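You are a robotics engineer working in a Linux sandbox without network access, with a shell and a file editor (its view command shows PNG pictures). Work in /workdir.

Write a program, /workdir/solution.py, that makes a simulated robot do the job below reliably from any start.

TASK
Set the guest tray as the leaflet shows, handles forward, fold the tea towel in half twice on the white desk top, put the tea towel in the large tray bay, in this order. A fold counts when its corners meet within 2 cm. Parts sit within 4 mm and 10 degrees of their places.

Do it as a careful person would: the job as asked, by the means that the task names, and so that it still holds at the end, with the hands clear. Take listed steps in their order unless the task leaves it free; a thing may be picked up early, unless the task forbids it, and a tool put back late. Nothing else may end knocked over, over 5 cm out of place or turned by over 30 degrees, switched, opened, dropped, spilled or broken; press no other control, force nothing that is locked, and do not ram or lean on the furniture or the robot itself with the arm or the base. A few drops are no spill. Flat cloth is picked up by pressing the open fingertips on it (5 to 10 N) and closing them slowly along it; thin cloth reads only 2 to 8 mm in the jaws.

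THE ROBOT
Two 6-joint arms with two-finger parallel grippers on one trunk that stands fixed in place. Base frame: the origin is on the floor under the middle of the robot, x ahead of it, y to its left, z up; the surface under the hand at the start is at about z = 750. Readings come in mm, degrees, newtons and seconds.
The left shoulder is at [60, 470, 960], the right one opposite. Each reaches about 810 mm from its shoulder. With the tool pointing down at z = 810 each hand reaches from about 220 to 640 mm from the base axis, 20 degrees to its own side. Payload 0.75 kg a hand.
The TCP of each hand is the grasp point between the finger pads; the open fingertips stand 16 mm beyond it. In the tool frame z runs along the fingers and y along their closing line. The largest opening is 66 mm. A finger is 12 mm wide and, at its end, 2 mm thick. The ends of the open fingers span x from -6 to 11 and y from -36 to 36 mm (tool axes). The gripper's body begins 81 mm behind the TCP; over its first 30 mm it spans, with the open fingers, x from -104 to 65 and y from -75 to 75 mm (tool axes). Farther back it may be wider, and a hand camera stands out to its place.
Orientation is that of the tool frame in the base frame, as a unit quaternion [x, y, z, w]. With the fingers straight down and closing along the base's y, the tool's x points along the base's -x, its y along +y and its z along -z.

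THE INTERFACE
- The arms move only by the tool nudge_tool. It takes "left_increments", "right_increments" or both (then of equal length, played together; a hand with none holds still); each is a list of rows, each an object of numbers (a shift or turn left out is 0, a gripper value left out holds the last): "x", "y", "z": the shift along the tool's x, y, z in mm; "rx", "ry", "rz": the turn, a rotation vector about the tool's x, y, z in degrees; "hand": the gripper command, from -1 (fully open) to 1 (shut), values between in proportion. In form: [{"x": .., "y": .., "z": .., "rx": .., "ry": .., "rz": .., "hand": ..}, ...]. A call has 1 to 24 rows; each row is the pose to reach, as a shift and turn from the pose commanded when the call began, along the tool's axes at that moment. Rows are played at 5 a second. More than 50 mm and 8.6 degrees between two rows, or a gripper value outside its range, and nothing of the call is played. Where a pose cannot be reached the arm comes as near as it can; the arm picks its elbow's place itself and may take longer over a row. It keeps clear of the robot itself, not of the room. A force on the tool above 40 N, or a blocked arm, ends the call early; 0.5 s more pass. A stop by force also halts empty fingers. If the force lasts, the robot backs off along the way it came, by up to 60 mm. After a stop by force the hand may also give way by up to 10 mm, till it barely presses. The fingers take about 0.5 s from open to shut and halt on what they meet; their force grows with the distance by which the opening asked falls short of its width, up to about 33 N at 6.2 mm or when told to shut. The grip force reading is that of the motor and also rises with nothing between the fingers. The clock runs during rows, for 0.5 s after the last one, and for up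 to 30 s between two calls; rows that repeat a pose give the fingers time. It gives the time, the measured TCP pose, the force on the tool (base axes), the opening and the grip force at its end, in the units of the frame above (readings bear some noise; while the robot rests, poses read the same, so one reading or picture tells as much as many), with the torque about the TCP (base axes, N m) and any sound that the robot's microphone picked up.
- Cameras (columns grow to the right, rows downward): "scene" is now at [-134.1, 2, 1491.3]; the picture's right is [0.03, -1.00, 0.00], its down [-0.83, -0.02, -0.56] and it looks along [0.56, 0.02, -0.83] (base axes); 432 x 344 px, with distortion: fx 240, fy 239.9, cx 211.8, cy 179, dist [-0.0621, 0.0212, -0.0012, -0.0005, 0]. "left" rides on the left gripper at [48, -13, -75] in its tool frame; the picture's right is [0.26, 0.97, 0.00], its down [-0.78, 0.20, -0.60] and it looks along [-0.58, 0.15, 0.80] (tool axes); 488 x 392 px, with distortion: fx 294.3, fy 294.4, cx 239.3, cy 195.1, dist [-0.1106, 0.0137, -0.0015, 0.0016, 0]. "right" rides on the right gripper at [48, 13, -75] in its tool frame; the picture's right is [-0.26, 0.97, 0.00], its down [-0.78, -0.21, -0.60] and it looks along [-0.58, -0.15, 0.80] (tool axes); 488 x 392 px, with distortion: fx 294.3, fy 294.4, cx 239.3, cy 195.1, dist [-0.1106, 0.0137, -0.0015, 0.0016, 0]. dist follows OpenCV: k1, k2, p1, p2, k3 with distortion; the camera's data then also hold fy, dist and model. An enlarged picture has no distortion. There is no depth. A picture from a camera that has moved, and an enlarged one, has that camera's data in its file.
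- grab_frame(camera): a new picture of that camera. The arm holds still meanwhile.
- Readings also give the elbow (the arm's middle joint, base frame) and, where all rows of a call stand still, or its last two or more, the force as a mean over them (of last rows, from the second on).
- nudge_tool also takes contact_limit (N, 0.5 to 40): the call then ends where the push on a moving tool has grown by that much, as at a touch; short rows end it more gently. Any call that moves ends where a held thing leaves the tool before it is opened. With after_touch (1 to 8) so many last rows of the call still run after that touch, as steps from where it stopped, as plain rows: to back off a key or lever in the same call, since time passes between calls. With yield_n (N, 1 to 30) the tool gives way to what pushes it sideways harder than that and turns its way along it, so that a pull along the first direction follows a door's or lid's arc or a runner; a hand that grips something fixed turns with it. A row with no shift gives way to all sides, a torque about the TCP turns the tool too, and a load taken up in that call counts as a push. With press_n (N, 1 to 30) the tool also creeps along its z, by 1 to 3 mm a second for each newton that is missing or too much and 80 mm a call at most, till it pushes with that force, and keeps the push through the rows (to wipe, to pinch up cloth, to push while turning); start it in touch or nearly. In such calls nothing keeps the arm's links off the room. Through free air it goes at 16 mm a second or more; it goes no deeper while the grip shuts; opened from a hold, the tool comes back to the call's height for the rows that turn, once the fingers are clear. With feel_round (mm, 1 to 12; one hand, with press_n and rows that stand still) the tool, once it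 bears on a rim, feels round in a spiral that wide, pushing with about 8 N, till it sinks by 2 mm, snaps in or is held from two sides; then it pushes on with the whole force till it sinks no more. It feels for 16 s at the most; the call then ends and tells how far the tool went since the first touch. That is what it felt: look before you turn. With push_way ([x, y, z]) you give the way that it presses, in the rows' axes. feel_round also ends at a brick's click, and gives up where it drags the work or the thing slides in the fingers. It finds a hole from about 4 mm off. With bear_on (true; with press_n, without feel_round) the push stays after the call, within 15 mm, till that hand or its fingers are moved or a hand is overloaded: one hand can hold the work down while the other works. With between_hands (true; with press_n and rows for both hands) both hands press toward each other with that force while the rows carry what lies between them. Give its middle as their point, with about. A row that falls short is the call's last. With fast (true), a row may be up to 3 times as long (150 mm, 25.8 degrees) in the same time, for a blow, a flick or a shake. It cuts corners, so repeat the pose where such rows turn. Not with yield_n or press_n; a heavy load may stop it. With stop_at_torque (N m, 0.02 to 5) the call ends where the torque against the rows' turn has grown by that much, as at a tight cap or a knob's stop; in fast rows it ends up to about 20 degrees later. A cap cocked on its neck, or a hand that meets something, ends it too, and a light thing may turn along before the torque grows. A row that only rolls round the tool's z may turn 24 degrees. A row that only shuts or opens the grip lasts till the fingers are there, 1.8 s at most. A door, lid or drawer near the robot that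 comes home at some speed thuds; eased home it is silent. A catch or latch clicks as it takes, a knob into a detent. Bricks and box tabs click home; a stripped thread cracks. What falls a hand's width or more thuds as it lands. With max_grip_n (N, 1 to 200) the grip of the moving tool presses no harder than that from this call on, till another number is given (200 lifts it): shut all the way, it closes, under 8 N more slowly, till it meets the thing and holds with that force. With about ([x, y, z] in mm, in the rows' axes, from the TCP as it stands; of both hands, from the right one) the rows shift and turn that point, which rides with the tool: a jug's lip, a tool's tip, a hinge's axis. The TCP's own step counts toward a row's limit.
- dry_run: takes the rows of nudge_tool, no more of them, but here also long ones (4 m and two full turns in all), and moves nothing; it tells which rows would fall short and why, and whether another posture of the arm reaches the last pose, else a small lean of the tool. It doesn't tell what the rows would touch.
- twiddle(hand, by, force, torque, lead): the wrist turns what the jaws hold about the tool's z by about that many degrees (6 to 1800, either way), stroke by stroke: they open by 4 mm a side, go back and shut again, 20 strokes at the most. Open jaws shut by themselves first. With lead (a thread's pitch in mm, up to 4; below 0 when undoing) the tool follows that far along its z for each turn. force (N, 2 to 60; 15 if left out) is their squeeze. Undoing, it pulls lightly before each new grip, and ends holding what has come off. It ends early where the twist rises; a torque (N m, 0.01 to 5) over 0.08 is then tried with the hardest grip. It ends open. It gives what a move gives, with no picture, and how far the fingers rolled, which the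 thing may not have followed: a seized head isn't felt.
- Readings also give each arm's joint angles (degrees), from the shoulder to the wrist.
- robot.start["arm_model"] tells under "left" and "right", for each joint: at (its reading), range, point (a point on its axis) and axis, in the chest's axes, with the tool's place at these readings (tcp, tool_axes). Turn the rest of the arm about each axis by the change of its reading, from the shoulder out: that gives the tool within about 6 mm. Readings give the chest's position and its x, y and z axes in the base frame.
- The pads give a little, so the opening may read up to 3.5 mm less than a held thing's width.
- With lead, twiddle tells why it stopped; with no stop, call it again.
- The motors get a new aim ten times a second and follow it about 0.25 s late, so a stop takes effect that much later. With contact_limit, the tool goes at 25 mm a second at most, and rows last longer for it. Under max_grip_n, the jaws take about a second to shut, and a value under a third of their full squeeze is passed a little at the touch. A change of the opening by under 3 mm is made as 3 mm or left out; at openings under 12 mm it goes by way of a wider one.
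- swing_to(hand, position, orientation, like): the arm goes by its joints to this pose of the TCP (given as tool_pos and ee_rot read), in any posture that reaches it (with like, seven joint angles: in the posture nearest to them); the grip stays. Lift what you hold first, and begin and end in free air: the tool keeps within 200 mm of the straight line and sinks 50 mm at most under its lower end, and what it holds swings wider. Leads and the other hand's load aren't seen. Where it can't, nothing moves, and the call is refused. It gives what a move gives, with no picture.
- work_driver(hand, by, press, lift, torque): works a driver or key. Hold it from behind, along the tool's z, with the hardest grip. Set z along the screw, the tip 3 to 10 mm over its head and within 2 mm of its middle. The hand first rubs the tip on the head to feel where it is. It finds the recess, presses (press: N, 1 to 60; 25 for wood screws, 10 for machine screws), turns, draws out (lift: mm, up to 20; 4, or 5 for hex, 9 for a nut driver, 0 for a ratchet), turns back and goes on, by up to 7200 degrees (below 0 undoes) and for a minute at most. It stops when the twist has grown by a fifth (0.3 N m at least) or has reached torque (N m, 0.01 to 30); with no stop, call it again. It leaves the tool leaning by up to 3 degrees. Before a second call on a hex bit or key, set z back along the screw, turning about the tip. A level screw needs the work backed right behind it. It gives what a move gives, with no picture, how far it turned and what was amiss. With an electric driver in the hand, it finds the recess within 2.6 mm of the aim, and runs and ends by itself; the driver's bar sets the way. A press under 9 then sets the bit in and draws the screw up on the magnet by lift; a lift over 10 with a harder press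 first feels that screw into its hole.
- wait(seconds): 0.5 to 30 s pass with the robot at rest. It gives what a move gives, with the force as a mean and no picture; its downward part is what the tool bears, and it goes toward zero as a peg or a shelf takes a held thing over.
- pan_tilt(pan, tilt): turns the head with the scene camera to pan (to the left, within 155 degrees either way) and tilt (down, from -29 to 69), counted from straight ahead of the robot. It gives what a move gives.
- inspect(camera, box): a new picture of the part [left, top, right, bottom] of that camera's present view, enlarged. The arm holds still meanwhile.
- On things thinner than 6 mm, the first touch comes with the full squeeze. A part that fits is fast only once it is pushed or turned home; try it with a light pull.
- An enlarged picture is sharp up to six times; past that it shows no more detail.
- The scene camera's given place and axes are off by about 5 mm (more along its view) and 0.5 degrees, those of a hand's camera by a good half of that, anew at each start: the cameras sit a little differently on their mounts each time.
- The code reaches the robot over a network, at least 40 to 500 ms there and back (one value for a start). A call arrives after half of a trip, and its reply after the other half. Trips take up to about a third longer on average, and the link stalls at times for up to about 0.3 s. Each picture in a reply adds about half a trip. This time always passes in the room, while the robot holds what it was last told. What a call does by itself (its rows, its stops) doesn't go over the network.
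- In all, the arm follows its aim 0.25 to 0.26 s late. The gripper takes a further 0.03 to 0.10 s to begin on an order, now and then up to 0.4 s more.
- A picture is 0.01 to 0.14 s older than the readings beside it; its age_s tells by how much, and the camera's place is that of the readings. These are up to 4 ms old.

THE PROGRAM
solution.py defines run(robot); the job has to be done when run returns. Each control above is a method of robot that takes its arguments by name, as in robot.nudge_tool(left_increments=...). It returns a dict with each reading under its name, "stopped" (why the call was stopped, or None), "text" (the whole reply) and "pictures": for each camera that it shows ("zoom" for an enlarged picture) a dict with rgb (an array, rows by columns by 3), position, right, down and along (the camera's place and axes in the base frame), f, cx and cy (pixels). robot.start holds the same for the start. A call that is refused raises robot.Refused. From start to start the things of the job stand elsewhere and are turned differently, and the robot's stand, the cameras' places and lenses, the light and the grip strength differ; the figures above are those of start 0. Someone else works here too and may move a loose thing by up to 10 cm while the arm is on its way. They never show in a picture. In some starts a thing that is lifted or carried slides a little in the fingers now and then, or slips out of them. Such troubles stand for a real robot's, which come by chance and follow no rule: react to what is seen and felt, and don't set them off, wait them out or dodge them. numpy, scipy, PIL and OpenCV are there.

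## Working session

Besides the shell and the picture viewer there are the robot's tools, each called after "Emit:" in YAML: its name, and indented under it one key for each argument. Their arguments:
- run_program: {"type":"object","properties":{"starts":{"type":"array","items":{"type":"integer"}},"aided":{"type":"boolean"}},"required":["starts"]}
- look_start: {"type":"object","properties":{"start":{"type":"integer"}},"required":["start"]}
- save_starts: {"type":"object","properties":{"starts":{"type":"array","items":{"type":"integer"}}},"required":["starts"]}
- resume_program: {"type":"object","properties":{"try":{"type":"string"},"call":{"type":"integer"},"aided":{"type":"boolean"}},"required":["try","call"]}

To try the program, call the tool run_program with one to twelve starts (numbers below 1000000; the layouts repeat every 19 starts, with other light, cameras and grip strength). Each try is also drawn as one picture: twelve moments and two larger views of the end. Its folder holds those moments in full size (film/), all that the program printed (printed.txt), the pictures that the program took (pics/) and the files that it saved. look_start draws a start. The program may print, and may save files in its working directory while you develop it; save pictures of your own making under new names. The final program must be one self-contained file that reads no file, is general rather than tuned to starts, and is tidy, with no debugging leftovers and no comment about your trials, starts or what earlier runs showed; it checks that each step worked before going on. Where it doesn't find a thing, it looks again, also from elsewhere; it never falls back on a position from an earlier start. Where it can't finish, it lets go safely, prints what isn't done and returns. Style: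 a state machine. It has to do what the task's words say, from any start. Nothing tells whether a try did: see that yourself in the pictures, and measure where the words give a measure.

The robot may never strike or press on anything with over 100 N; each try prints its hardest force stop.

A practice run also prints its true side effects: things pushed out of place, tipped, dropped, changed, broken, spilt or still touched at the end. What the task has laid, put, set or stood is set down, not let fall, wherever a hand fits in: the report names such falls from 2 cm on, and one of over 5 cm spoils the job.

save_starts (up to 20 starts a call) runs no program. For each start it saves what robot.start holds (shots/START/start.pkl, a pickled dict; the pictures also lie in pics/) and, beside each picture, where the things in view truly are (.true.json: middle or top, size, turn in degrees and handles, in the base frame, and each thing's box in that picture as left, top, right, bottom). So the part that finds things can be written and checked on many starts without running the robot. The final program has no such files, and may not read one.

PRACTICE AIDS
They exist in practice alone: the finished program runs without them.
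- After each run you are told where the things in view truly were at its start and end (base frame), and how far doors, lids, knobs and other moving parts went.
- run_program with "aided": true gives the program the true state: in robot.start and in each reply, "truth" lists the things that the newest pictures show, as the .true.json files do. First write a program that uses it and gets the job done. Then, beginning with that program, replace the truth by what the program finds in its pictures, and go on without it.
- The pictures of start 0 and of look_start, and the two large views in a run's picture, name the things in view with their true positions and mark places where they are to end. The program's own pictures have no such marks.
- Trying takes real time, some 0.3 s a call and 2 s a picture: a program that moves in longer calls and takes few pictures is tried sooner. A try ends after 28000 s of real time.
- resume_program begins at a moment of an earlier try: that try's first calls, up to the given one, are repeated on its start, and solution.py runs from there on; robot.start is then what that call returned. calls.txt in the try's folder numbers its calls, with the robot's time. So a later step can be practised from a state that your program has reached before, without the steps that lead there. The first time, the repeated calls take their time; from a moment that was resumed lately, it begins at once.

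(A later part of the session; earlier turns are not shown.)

Emit:
run_program:
  starts: [1,2,7]
  aided: true

```text
start 1: the program ran to its end; ended at 109 s after 67 calls; force stops 0; side effects: none; picture: runs/008_start1/film.png
truly, at the start (base frame, mm): guest tray middle [415.0, 36.0, 760.0], turned -87.0 degrees; red cup holder middle [460.0, -414.0, 770.0], turned 89.0 degrees; small white cup middle [322.0, -282.0, 786.0], turned -82.0 degrees; yellow cup holder middle [599.0, -399.0, 770.0], turned -87.0 degrees; small white cup middle [362.0, -413.0, 780.0], turned -138.0 degrees; green cup holder middle [540.0, -195.0, 776.0], turned -180.0 degrees; small white cup middle [484.0, -293.0, 786.0], turned 28.0 degrees; blue cup holder middle [376.0, -195.0, 776.0], turned -180.0 degrees; small white cup middle [460.0, -173.0, 786.0], turned 16.0 degrees; tea towel middle [515.0, 358.0, 751.0], its own corners [[315.0, 513.0, 752.0], [301.0, 219.0, 751.0], [718.0, 202.0, 754.0], [727.0, 500.0, 752.0]], 99% lying open; white desk top top [507.0, 35.0, 750.0], turned -90.0 degrees; large tray bay top [361.0, 33.0, 755.0], turned -87.0 degrees; cup board middle [414.0, -250.0, 753.0], turned -90.0 degrees; tray leaflet middle [702.0, -59.0, 883.0], turned -88.0 degrees
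truly, at the end (base frame, mm): guest tray middle [415.0, 36.0, 760.0], turned -87.0 degrees; red cup holder middle [460.0, -414.0, 770.0], turned 89.0 degrees; small white cup middle [322.0, -282.0, 786.0], turned -82.0 degrees; yellow cup holder middle [599.0, -399.0, 770.0], turned -87.0 degrees; small white cup middle [362.0, -413.0, 780.0], turned -138.0 degrees; green cup holder middle [540.0, -195.0, 776.0], turned -180.0 degrees; small white cup middle [484.0, -293.0, 786.0], turned 28.0 degrees; blue cup holder middle [376.0, -195.0, 776.0], turned -180.0 degrees; small white cup middle [460.0, -173.0, 786.0], turned 16.0 degrees; tea towel middle [493.0, 360.0, 755.0], its own corners [[298.0, 455.0, 751.0], [276.0, 251.0, 751.0], [691.0, 205.0, 754.0], [693.0, 503.0, 752.0]], 87% lying open; white desk top top [507.0, 35.0, 750.0], turned -90.0 degrees; large tray bay top [361.0, 33.0, 755.0], turned -87.0 degrees
real 310 cpu 6

start 2: the program ran to its end; ended at 112 s after 67 calls; force stops 0; side effects: none; picture: runs/008_start2/film.png
truly, at the start (base frame, mm): guest tray middle [408.0, 26.0, 760.0], turned -93.0 degrees; red cup holder middle [467.0, -189.0, 776.0], turned -179.0 degrees; small white cup middle [305.0, -298.0, 786.0], turned -89.0 degrees; yellow cup holder middle [303.0, -193.0, 776.0], turned -179.0 degrees; small white cup middle [296.0, -388.0, 780.0], turned -143.0 degrees; green cup holder middle [467.0, -397.0, 770.0], turned -1.0 degrees; small white cup middle [583.0, -402.0, 780.0], turned 150.0 degrees; blue cup holder middle [385.0, -191.0, 776.0], turned -179.0 degrees; small white cup middle [386.0, -290.0, 786.0], turned -3.0 degrees; tea towel middle [519.0, 411.0, 751.0], its own corners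 [[313.0, 558.0, 752.0], [311.0, 263.0, 751.0], [728.0, 264.0, 754.0], [725.0, 561.0, 752.0]], 99% lying open; white desk top top [507.0, 35.0, 750.0], turned -90.0 degrees; large tray bay top [353.0, 30.0, 755.0], turned -93.0 degrees; cup board middle [424.0, -245.0, 753.0], turned -89.0 degrees
truly, at the end (base frame, mm): guest tray middle [408.0, 26.0, 760.0], turned -93.0 degrees; red cup holder middle [467.0, -189.0, 776.0], turned -179.0 degrees; small white cup middle [305.0, -298.0, 786.0], turned -89.0 degrees; yellow cup holder middle [303.0, -193.0, 776.0], turned -179.0 degrees; small white cup middle [296.0, -388.0, 780.0], turned -143.0 degrees; green cup holder middle [467.0, -397.0, 770.0], turned -1.0 degrees; small white cup middle [583.0, -402.0, 780.0], turned 150.0 degrees; blue cup holder middle [385.0, -191.0, 776.0], turned -179.0 degrees; small white cup middle [386.0, -290.0, 786.0], turned -3.0 degrees; tea towel middle [500.0, 404.0, 752.0], its own corners [[279.0, 520.0, 752.0], [299.0, 267.0, 751.0], [714.0, 267.0, 754.0], [694.0, 565.0, 752.0]], 94% lying open; white desk top top [507.0, 35.0, 750.0], turned -90.0 degrees; large tray bay top [353.0, 30.0, 755.0], turned -93.0 degrees
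real 315 cpu 5

start 7: the program ran to its end; ended at 114 s after 67 calls; force stops 0; side effects: none; picture: runs/008_start7/film.png
truly, at the start (base frame, mm): guest tray middle [400.0, 49.0, 760.0], turned -93.0 degrees; red cup holder middle [450.0, -175.0, 776.0], turned 179.0 degrees; small white cup middle [455.0, -429.0, 780.0], turned 83.0 degrees; yellow cup holder middle [287.0, -172.0, 776.0], turned 179.0 degrees; small white cup middle [458.0, -267.0, 786.0], turned -6.0 degrees; green cup holder middle [643.0, -411.0, 770.0], turned 89.0 degrees; small white cup middle [542.0, -251.0, 786.0], turned 152.0 degrees; blue cup holder middle [365.0, -169.0, 776.0], turned 9.0 degrees; small white cup middle [546.0, -170.0, 786.0], turned -87.0 degrees; tea towel middle [496.0, 405.0, 751.0], its own corners [[340.0, 605.0, 752.0], [253.0, 323.0, 751.0], [653.0, 204.0, 754.0], [735.0, 490.0, 752.0]], 99% lying open; white desk top top [507.0, 34.0, 750.0], turned -90.0 degrees; large tray bay top [346.0, 52.0, 755.0], turned -93.0 degrees; cup board middle [405.0, -229.0, 753.0], turned -91.0 degrees
truly, at the end (base frame, mm): guest tray middle [400.0, 49.0, 760.0], turned -93.0 degrees; red cup holder middle [450.0, -175.0, 776.0], turned 179.0 degrees; small white cup middle [455.0, -429.0, 780.0], turned 83.0 degrees; yellow cup holder middle [287.0, -172.0, 776.0], turned 179.0 degrees; small white cup middle [458.0, -267.0, 786.0], turned -6.0 degrees; green cup holder middle [643.0, -411.0, 770.0], turned 89.0 degrees; small white cup middle [542.0, -251.0, 786.0], turned 152.0 degrees; blue cup holder middle [365.0, -169.0, 776.0], turned 9.0 degrees; small white cup middle [546.0, -170.0, 786.0], turned -87.0 degrees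; tea towel middle [471.0, 418.0, 753.0], its own corners [[307.0, 560.0, 751.0], [232.0, 359.0, 751.0], [623.0, 215.0, 754.0], [709.0, 501.0, 752.0]], 93% lying open; white desk top top [507.0, 34.0, 750.0], turned -90.0 degrees; large tray bay top [346.0, 52.0, 755.0], turned -93.0 degrees
real 322 cpu 5
```

```bash
cd /workdir; cat runs/008_start1/dbg.txt; grep -h "leaflet\|VARIANT\|closed\|lift2\|towel" runs/008_start[27]/dbg.txt
```

```text
   learn 4 scene 4 missed [] jump [0. 0. 0.] [0. 0. 0.] jit 0.0
leaflet [613.6 -69.6 750. ] 1.0 0.8204489
   learn 6 scene 9 missed [] jump [0. 0. 0.] [0. 0. 0.] jit 1.1
   learn 9 left 4 missed [] jump [ 0.3 -9.7 -1.2] [ 0.5 -0.5 -0.4] jit 0.0
   learn 11 left 8 missed ['red holder', 'white cup'] jump [ 0.8  1.  -0.8] [-0.3  0.  -0.3] jit 0.1
   learn 13 left 4 missed [] jump [ 4.2 -0.2  0.8] [-0.1  0.   0.1] jit 0.3
   learn 15 left 4 missed [] jump [-0.3 -0.2 -0.1] [0.1 0.1 0.1] jit 0.7
   learn 17 left 4 missed [] jump [0.4 0.  0.2] [-0.1 -0.1 -0. ] jit 0.3
   learn 19 left 6 missed [] jump [ 0.9 -0.4  0.3] [ 0.1 -0.4 -0.2] jit 0.9
   learn 21 left 10 missed ['red holder', 'white cup'] jump [1.3 0.1 0.3] [ 0.1 -0.1 -0.1] jit 0.8
[-0.1  0.9  0.4  0.2 -1.3 -0.7 -0.  -0.   0.   0.  -0.3 -4.6 -0.1 -0.5 -0.8 -0.1] [-0.   0.4  2.8  0.5  0.1 -0.1]
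CALLS 21
  towel [[315, 513, 752], [301, 219, 751], [718, 202, 754], [727, 500, 752]] 0.99 762.0
VARIANT 40 7 [333.  365.1 751.5]
over 26 tips [-0.4 -0.5 -0.2] roll 0.03 F [ 1.  -0.1  1.9] open 40.0 49.9
pressed 27 tips [ 0.  -0.5 -1.3] roll 0.03 F [1.7 0.1 6. ] open 40.0 52.2
closed 28 tips [-0.1 -1.4 -1.3] roll -0.08 F [-0.4  0.6  8. ] open 6.8 55.9
lift1 30 tips [-3.8  0.7 18.8] roll 0.38 F [ 0.3  0.6 -2.2] open 6.5 57.8
lift2 31 tips [-0.2 -0.2 59.2] roll 0.29 F [-0.5 -0.2 -3.2] open 6.5 59.7
  towel [[294, 476, 752], [285, 263, 751], [698, 203, 754], [711, 501, 752]] 0.9 822.0
  towel [[295, 481, 752], [285, 260, 751], [698, 203, 754], [711, 501, 752]] 0.9 782.0
VARIANT 24 7 [313.  325.2 751.3]
over 41 tips [-0.9 -0.2  0.6] roll 0.13 F [-0.9  0.5  0.8] open 24.5 71.4
pressed 42 tips [-0.  -1.  -0.8] roll 0.13 F [ 0.  -0.1  5.8] open 24.5 73.6
closed 43 tips [-0.4 -1.3 -0.9] roll 0.13 F [-1.   1.4  9.2] open 2.2 76.7
lift1 45 tips [-2.4 -0.1 19.3] roll 0.14 F [ 1.1 -0.6 -3.5] open 2.2 78.5
lift2 46 tips [-1.9  0.4 58.4] roll 0.38 F [-0.2  0.4 -2.9] open 2.2 80.4
  towel [[295, 481, 752], [292, 311, 751], [690, 201, 754], [711, 499, 752]] 0.85 818.0
  towel [[295, 481, 752], [277, 259, 751], [691, 201, 754], [711, 499, 752]] 0.9 780.0
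VARIANT 60 9 [314.6 413.2 751.7]
over 56 tips [-0.2  0.6  1.1] roll -0.06 F [ 1.3 -1.3  1.4] open 60.1 91.8
pressed 57 tips [ 0.4  0.6 -1.2] roll -0.06 F [-0.1 -0.5  6.5] open 60.1 94.0
closed 58 tips [ 0.9  0.7 -1.3] roll 0.26 F [-0.3 -0.6 11.2] open 2.5 98.7
lift1 60 tips [-3.7  1.6 19.8] roll 0.28 F [-0.4  0.4 -2.1] open 2.5 100.6
lift2 61 tips [-2.   1.1 59.9] roll 0.08 F [-0.5  0.4 -2.8] open 2.5 102.5
  towel [[290, 429, 780], [276, 251, 751], [692, 205, 754], [692, 503, 752]] 0.84 837.0
  towel [[298, 455, 751], [276, 251, 751], [691, 205, 754], [693, 503, 752]] 0.87 790.0
leaflet [621.2 -65.  750. ] -1.0 0.8412239
  towel [[313, 558, 752], [311, 263, 751], [728, 264, 754], [725, 561, 752]] 0.99 762.0
VARIANT 40 7 [337.  410.6 751.5]
closed 28 tips [ 1.3 -0.8 -1.6] roll -0.02 F [0.8 0.3 8.9] open 6.5 56.7
lift2 31 tips [-1.1 -0.3 59.6] roll 0.08 F [-0.8  0.2 -2.7] open 6.1 60.3
  towel [[290, 528, 752], [292, 308, 751], [708, 262, 754], [707, 560, 752]] 0.9 821.0
  towel [[292, 535, 752], [293, 303, 751], [708, 262, 754], [707, 560, 752]] 0.91 775.0
VARIANT 24 7 [317.3 464.9 751.7]
closed 43 tips [-0.4 -0.9 -1.6] roll 0.41 F [ 0.4 -0.3  9. ] open 2.2 80.8
lift2 46 tips [-0.8  1.2 59.7] roll 0.36 F [-0.4  0.6 -2. ] open 2.2 84.4
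  towel [[285, 499, 766], [291, 296, 751], [707, 266, 754], [696, 564, 752]] 0.87 819.0
  towel [[287, 531, 752], [291, 296, 751], [707, 265, 754], [699, 564, 752]] 0.91 775.0
VARIANT 60 9 [314.8 366.6 751.3]
closed 58 tips [ 0.4 -0.7  0.2] roll 0.03 F [-0.1  1.3 10.8] open 0.0 102.3
lift2 61 tips [-2.1  0.2 58.5] roll 0.02 F [-0.6 -0.3 -3.1] open 0.0 105.9
  towel [[279, 520, 752], [299, 267, 751], [714, 267, 754], [694, 565, 752]] 0.94 770.0
  towel [[279, 520, 752], [299, 267, 751], [714, 267, 754], [694, 565, 752]] 0.94 770.0
leaflet [624.7 -53.7 750. ] 1.0 0.74784017
  towel [[340, 605, 752], [253, 323, 751], [653, 204, 754], [735, 490, 752]] 0.99 762.0
VARIANT 40 7 [320.5 456.9 751.5]
closed 28 tips [-0.2  1.6 -0.4] roll -0.14 F [-0.5  0.   8.2] open 7.0 58.4
lift2 31 tips [-1.3 -1.  58.9] roll -0.05 F [ 0.1 -0.4 -2.6] open 6.7 62.4
  towel [[312, 578, 752], [249, 370, 751], [634, 208, 754], [722, 494, 752]] 0.9 821.0
  towel [[320, 590, 752], [245, 361, 751], [634, 208, 754], [722, 494, 752]] 0.93 779.0
VARIANT 24 7 [291.3 422.2 751.3]
closed 43 tips [ 1.5  0.1 -0.3] roll 0.21 F [-1.  -0.8  7.5] open 1.9 79.8
lift2 46 tips [-0.3  1.5 59.8] roll 0.13 F [-1.2 -0.5 -3.9] open 1.9 83.7
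  towel [[321, 594, 752], [263, 413, 751], [621, 207, 754], [722, 489, 752]] 0.88 819.0
  towel [[321, 594, 752], [238, 371, 751], [621, 207, 754], [722, 489, 752]] 0.93 780.0
VARIANT 60 9 [319.7 519.  751.7]
closed 58 tips [-0.2 -0.1 -1. ] roll 0.06 F [-0.5 -0.8 11.5] open 5.1 103.4
lift2 61 tips [-0.5 -0.  58.8] roll -0.22 F [-0.2  0.  -3. ] open 2.6 107.5
  towel [[300, 540, 771], [237, 371, 751], [623, 215, 754], [706, 502, 752]] 0.86 832.0
  towel [[307, 560, 751], [232, 359, 751], [623, 215, 754], [709, 501, 752]] 0.93 775.0
```

```bash
cd /workdir && ls -la . src runs | head -80 && cat src/a_base.py
```

```text
.:
total 184
drwxr-xr-x  8 agent agent  4096 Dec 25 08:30 .
drwxr-xr-x 22 root  root   4096 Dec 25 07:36 ..
-rw-r--r--  1 agent agent   747 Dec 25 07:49 an1.py
-rw-r--r--  1 agent agent   908 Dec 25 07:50 an2.py
-rw-r--r--  1 agent agent  2140 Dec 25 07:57 an3.py
-rw-r--r--  1 agent agent  2101 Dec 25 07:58 an4.py
-rw-r--r--  1 agent agent  1778 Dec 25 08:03 an5.py
-rw-r--r--  1 agent agent  3207 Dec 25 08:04 an6.py
-rw-r--r--  1 agent agent  1632 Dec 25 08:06 an7.py
-rw-r--r--  1 agent agent  2467 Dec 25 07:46 dev0.py
-rw-r--r--  1 agent agent  1231 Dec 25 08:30 dev1.py
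-rw-r--r--  1 agent agent  1388 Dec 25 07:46 e1.py
-rw-r--r--  1 agent agent  1760 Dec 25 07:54 e2.py
-rw-r--r--  1 agent agent  1711 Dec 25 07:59 e3.py
-rw-r--r--  1 agent agent  2137 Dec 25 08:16 e4.py
-rw-r--r--  1 agent agent  1710 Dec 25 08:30 e5.py
-rw-r--r--  1 agent agent  1756 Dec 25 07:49 kin.py
-rw-r--r--  1 agent agent   114 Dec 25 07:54 last.sh
-rw-r--r--  1 agent agent   124 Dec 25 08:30 mk.sh
-rw-r--r--  1 agent agent   988 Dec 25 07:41 mont.py
-rw-r--r--  1 agent agent  3652 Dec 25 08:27 off1.py
-rw-r--r--  1 agent agent   969 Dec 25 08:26 off2.py
-rw-r--r--  1 agent agent   821 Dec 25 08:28 off3.py
drwxr-xr-x  2 agent agent  4096 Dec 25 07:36 pics
drwxr-xr-x 22 agent agent  4096 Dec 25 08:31 runs
drwxr-xr-x 21 agent agent  4096 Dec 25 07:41 shots
-rw-r--r--  1 agent agent 43892 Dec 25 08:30 solution.py
drwxr-xr-x  2 agent agent  4096 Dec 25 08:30 src
drwxr-xr-x  3 agent agent  4096 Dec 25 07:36 start0
-rw-r--r--  1 agent agent   743 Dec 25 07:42 tile.py
drwxr-xr-x  2 agent agent 12288 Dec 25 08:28 v
-rw-r--r--  1 agent agent  1729 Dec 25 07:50 vis0.py
-rw-r--r--  1 agent agent  6335 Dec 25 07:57 vis1.py

runs:
total 88
drwxr-xr-x 22 agent agent 4096 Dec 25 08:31 .
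drwxr-xr-x  8 agent agent 4096 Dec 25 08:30 ..
drwxr-xr-x  4 agent agent 4096 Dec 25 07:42 002_start0
drwxr-xr-x  4 agent agent 4096 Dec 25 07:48 003_start0
drwxr-xr-x  4 agent agent 4096 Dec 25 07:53 004_start13
drwxr-xr-x  4 agent agent 4096 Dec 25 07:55 005_start13
drwxr-xr-x  4 agent agent 4096 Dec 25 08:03 006_start0
drwxr-xr-x  4 agent agent 4096 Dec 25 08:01 006_start13
drwxr-xr-x  4 agent agent 4096 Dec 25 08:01 006_start6
drwxr-xr-x  4 agent agent 4096 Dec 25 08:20 007_start0
drwxr-xr-x  4 agent agent 4096 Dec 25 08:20 007_start1
drwxr-xr-x  4 agent agent 4096 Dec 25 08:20 007_start2
drwxr-xr-x  4 agent agent 4096 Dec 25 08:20 007_start3
drwxr-xr-x  4 agent agent 4096 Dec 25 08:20 007_start4
drwxr-xr-x  4 agent agent 4096 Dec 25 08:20 007_start5
drwxr-xr-x  4 agent agent 4096 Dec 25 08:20 007_start6
drwxr-xr-x  4 agent agent 4096 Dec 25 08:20 007_start7
drwxr-xr-x  4 agent agent 4096 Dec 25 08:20 007_start8
drwxr-xr-x  4 agent agent 4096 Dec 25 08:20 007_start9
drwxr-xr-x  4 agent agent 4096 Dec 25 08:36 008_start1
drwxr-xr-x  4 agent agent 4096 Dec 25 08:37 008_start2
drwxr-xr-x  4 agent agent 4096 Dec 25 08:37 008_start7

src:
total 56
drwxr-xr-x 2 agent agent  4096 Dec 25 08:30 .
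drwxr-xr-x 8 agent agent  4096 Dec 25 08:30 ..
-rw-r--r-- 1 agent agent 10564 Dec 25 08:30 a_base.py
-rw-r--r-- 1 agent agent 21076 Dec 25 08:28 b_vision.py
-rw-r--r-- 1 agent agent  9311 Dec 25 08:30 c_cell.py
import cv2
import numpy as np

DESK = 750.0
UP = np.array([0.0, 0.0, 1.0])
SIDES = ("left", "right")


class Trouble(Exception):
    """A step did not work out as planned."""


# ---------------------------------------------------------------- geometry

def turn(vector):
    """Rotation matrix of a rotation vector in degrees."""
    return cv2.Rodrigues(np.radians(np.asarray(vector, float)))[0]


def turn_vector(rotation):
    """Rotation vector, in degrees, of a rotation matrix."""
    skew = np.array([rotation[2, 1] - rotation[1, 2], rotation[0, 2] - rotation[2, 0],
                     rotation[1, 0] - rotation[0, 1]]) / 2
    sine, cosine = np.linalg.norm(skew), (np.trace(rotation[:3, :3]) - 1) / 2
    if cosine < -0.9:
        return np.degrees(cv2.Rodrigues(np.ascontiguousarray(rotation[:3, :3]))[0].ravel())
    return np.degrees(skew * np.arctan2(sine, cosine) / max(sine, 1e-12))


def pose(position=(0, 0, 0), rotation=np.eye(3)):
    matrix = np.eye(4)
    matrix[:3, :3], matrix[:3, 3] = rotation, position
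    return matrix


def small_pose(six):
    return pose(six[:3], turn(six[3:6]))


def inverse(matrix):
    return pose(-matrix[:3, 3] @ matrix[:3, :3], matrix[:3, :3].T)


def apply(matrix, points):
    return np.asarray(points, float) @ matrix[:3, :3].T + matrix[:3, 3]


def raised(matrix, height):
    return pose(matrix[:3, 3] + height * UP, matrix[:3, :3])


def heading(degrees):
    """Level unit vector(s) of the given bearing(s)."""
    angle = np.radians(degrees)
    return np.stack([np.cos(angle), np.sin(angle), 0 * angle], -1)


def bearing(vector):
    return np.degrees(np.arctan2(vector[1], vector[0]))


def wrap(degrees):
    return (degrees + 180) % 360 - 180


def unit(vector):
    return vector / (np.linalg.norm(vector, axis=-1, keepdims=True) + 1e-12)


def tool_pose(point, yaw, lean, at=(0, 0, 0)):
    """Pose that has the tool's point `at` on `point`, the fingers leaning toward `yaw`."""
    rotation = turn([0, 0, yaw]) @ turn([0, 180 - lean, 0])
    return pose(point - rotation @ np.asarray(at, float), rotation)


# -------------------------------------------------------------------- arms

SHOULDER = {"left": np.array([60.0, 470.0, 960.0]), "right": np.array([60.0, -470.0, 960.0])}
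UPPER_ARM, FOREARM, HAND = np.array([59.55, 0.0, 300.0]), 300.0, 199.5
WRIST_TO_TOOL = turn([0, 90, 0])
JOINT_LOW = np.array([-120, -95, 16, -120, 14, -168])
JOINT_HIGH = np.array([120, 66, 170, 120, 120, 168])
LINK_WEIGHT = np.array([[0, 0, 0], [.8, .7, .9], [0, .7, .9], [0, 0, .9], [0, 0, .9], [0, 0, .9]]) * 9.81e-3


def chain(side, q):
    """Tool pose of the ideal arm and the torques that its weight puts on the joints."""
    frames = [turn([0, 0, q[0]])]
    for vector in ([0, q[1], 0], [0, q[2] - 90, 0], [q[3], 0, 0], [0, q[4], 0], [q[5], 0, 0]):
        frames.append(frames[-1] @ turn(vector))
    shoulder = SHOULDER[side]
    elbow = shoulder + frames[1] @ UPPER_ARM
    wrist = elbow + frames[2][:, 0] * FOREARM
    axes = np.array([frame[:, k] for frame, k in zip(frames, (2, 1, 1, 0, 1, 0))])
    pivots = np.array([shoulder, shoulder, elbow, wrist, wrist, wrist])
    masses = np.array([.3 * shoulder + .7 * elbow, (elbow + wrist) / 2, wrist + 100 * axes[5]])
    lever = LINK_WEIGHT @ masses - LINK_WEIGHT.sum(1)[:, None] * pivots
    torque = lever[:, 0] * axes[:, 1] - lever[:, 1] * axes[:, 0]
    return pose(wrist + HAND * axes[5], frames[5] @ WRIST_TO_TOOL), torque


def joints_for(side, tool):
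    """Joint angles of the ideal arm for a tool pose, or None beyond its reach."""
    wrist = tool[:3, 3] - HAND * tool[:3, 2] - SHOULDER[side]
    span, upper = np.linalg.norm(wrist), np.linalg.norm(UPPER_ARM)
    if not 30 < span < upper + FOREARM:
        return None
    at_shoulder = np.degrees(np.arccos((upper ** 2 + span ** 2 - FOREARM ** 2) / (2 * upper * span)))
    at_elbow = np.degrees(np.arccos((upper ** 2 + FOREARM ** 2 - span ** 2) / (2 * upper * FOREARM)))
    slant = np.degrees(np.arccos(wrist[2] / span)) - at_shoulder
    q1 = slant - np.degrees(np.arctan2(UPPER_ARM[0], UPPER_ARM[2]))
    pitch = slant + 90 - at_elbow
    m = (turn([0, 0, bearing(wrist)]) @ turn([0, pitch, 0])).T @ tool[:3, :3] @ WRIST_TO_TOOL.T
    wrist_angles = np.arctan2(m[1, 0], -m[2, 0]), np.arccos(np.clip(m[0, 0], -1, 1)), np.arctan2(m[0, 1], m[0, 2])
    return np.r_[bearing(wrist), q1, pitch - q1 + 90, np.degrees(wrist_angles)]


def true_pose(side, q, errors):
    """Where the tool really is, given the arm's errors: joint zeros, flex, and seat of the base."""
    bent = q + errors[:6] + np.r_[0, errors[6:10], 0] * chain(side, q)[1]
    return base_error(side, errors) @ chain(side, bent)[0]


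def base_error(side, errors):
    return pose(SHOULDER[side]) @ small_pose(errors[10:16]) @ pose(-SHOULDER[side])


def sag_and_slack(torque):
    """How far each soft joint sags under load, and how far friction holds it back."""
    sag = np.array([0, .1, 0, 0, .08, 0]) + np.array([0, .15, .125, 0, .5, 0]) * torque
    slack = np.array([.3, .12, 0, .12, .12, .35]) + np.array([0, .08, .13, 0, 0, 0]) * abs(torque)
    return sag, slack


class Arm:
    """Moves one arm to true poses, making up for its errors, sag and friction."""

    def __init__(self, robot, side, errors):
        self.robot, self.side, self.errors = robot, side, errors
        self.last_way = np.zeros(6)
        self.read(robot.start)

    def read(self, reply):
        x, y, z, w = unit(np.array(reply[self.side + "_ee_rot"], float))
        angle = np.degrees(2 * np.arctan2(np.linalg.norm([x, y, z]), w))
        self.q = joints_for(self.side, pose(reply[self.side + "_tool_pos"], turn(unit(np.array([x, y, z])) * angle)))
        self.opening = reply[self.side + "_opening"]
        self.force = np.array(reply[self.side + "_wrist_force"])

    def tool(self, q=None):
        return true_pose(self.side, self.q if q is None else q, self.errors())

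    def solve(self, tool, rough=False):
        """Joint readings at which the tool really has this pose, or None."""
        errors = self.errors()
        q = joints_for(self.side, inverse(base_error(self.side, errors)) @ tool)
        if q is None:
            return None
        q = q - errors[:6]
        if not rough:
            q = q - np.r_[0, errors[6:10], 0] * chain(self.side, q)[1]
        q[5] = wrap(q[5])
        return q

    def margin(self, tool):
        """Degrees that the tightest joint has to spare at this pose."""
        q = self.solve(tool, rough=True)
        return -90.0 if q is None else min((q - JOINT_LOW).min(), (JOINT_HIGH - q).min())

    def command(self, q):
        sag, slack = sag_and_slack(chain(self.side, q)[1])
        return chain(self.side, q - sag + slack * self.last_way)[0]

    def send(self, rows, **options):
        reply = self.robot.nudge_tool(**{self.side + "_increments": rows}, **options)
        self.read(reply)
        if reply["stopped"]:
            self.last_way = np.zeros(6)
        return reply["stopped"]

    def play(self, path, **options):
        """Go through a list of joint readings; returns why it stopped short, if it did."""
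        calls = -(-len(path) // 24)
        for part in np.array_split(np.array(path), calls):
            last = self.q
            origin, rows = inverse(self.command(last)), []
            for q in part:
                self.last_way = np.where(abs(q - last) > 0.02, np.sign(q - last), self.last_way)
                step, last = origin @ self.command(q), q
                values = np.r_[step[:3, 3], turn_vector(step)]
                rows.append(dict(zip(("x", "y", "z", "rx", "ry", "rz"), values.tolist())))
            stopped = self.send(rows, **options)
            if stopped:
                return stopped
        return None

    def paced(self, joints_at, speed):
        """Cut a path (a function on 0..1) into rows that start and end gently."""
        marks = np.linspace(0, 1, 61)
        tools = [chain(self.side, joints_at(mark))[0] for mark in marks]
        steps = [inverse(a) @ b for a, b in zip(tools, tools[1:])]
        effort = np.cumsum([0] + [max(np.linalg.norm(step[:3, 3]) / speed,
                                      np.linalg.norm(turn_vector(step)) / 6.0, 1e-6) for step in steps])
        shares = np.cumsum(np.r_[.5, np.ones(int(effort[-1])), .5]) if effort[-1] > .5 else np.ones(1)
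        return [joints_at(mark) for mark in np.interp(shares / shares[-1] * effort[-1], effort, marks)]

    def swing(self, route, speed=27.0):
        """Go by way of these joint readings, all joints turning evenly between them."""
        route = np.array(route)
        marks = np.cumsum(np.r_[0, abs(np.diff(route, axis=0)).max(1) + 1e-6])
        stopped = self.play(self.paced(
            lambda t: np.array([np.interp(t * marks[-1], marks, angles) for angles in route.T]), speed))
        if stopped:
            raise Trouble(f"the {self.side} arm was stopped: {stopped}")

    def follow(self, tool_at, speed=20.0, **options):
        """Lead the tool along a path of true poses (a function on 0..1)."""
        def joints_at(t):
            q = self.solve(tool_at(t))
            if q is None:
                raise Trouble(f"the path is beyond the reach of the {self.side} arm")
            return q
        return self.play(self.paced(joints_at, speed), **options)

    def line(self, goal, speed=20.0, **options):
        start = self.tool()
        swivel = turn_vector(start[:3, :3].T @ goal[:3, :3])
        return self.follow(lambda t: pose(start[:3, 3] + t * (goal - start)[:3, 3], start[:3, :3] @ turn(t * swivel)),
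                           speed, **options)

    def settle(self, point, at=(0, 0, 0), within=0.8, tries=3):
        """Bring the tool's point `at` onto `point` with the three big joints; returns what is left."""
        for _ in range(tries):
            here = apply(self.tool(), at)
            if np.linalg.norm((point - here) * [1, 1, .5]) < within:
                break
            slopes = np.array([apply(self.tool(self.q + .1 * step), at) - here for step in np.eye(6)[:3]]) / .1
            change = np.linalg.solve(slopes.T, point - here)
            change[abs(change) * np.linalg.norm(slopes, axis=1) < within / 2] = 0
            self.play([self.q + np.r_[change, 0, 0, 0]] * 2)
        return point - apply(self.tool(), at)

    def jaws(self, *openings, **options):
        """Set the jaws to these openings (mm), a row each, with the arm standing still."""
        return self.send([{"hand": float(np.clip(1 - opening / 33, -1, 1))} for opening in openings], **options)
```

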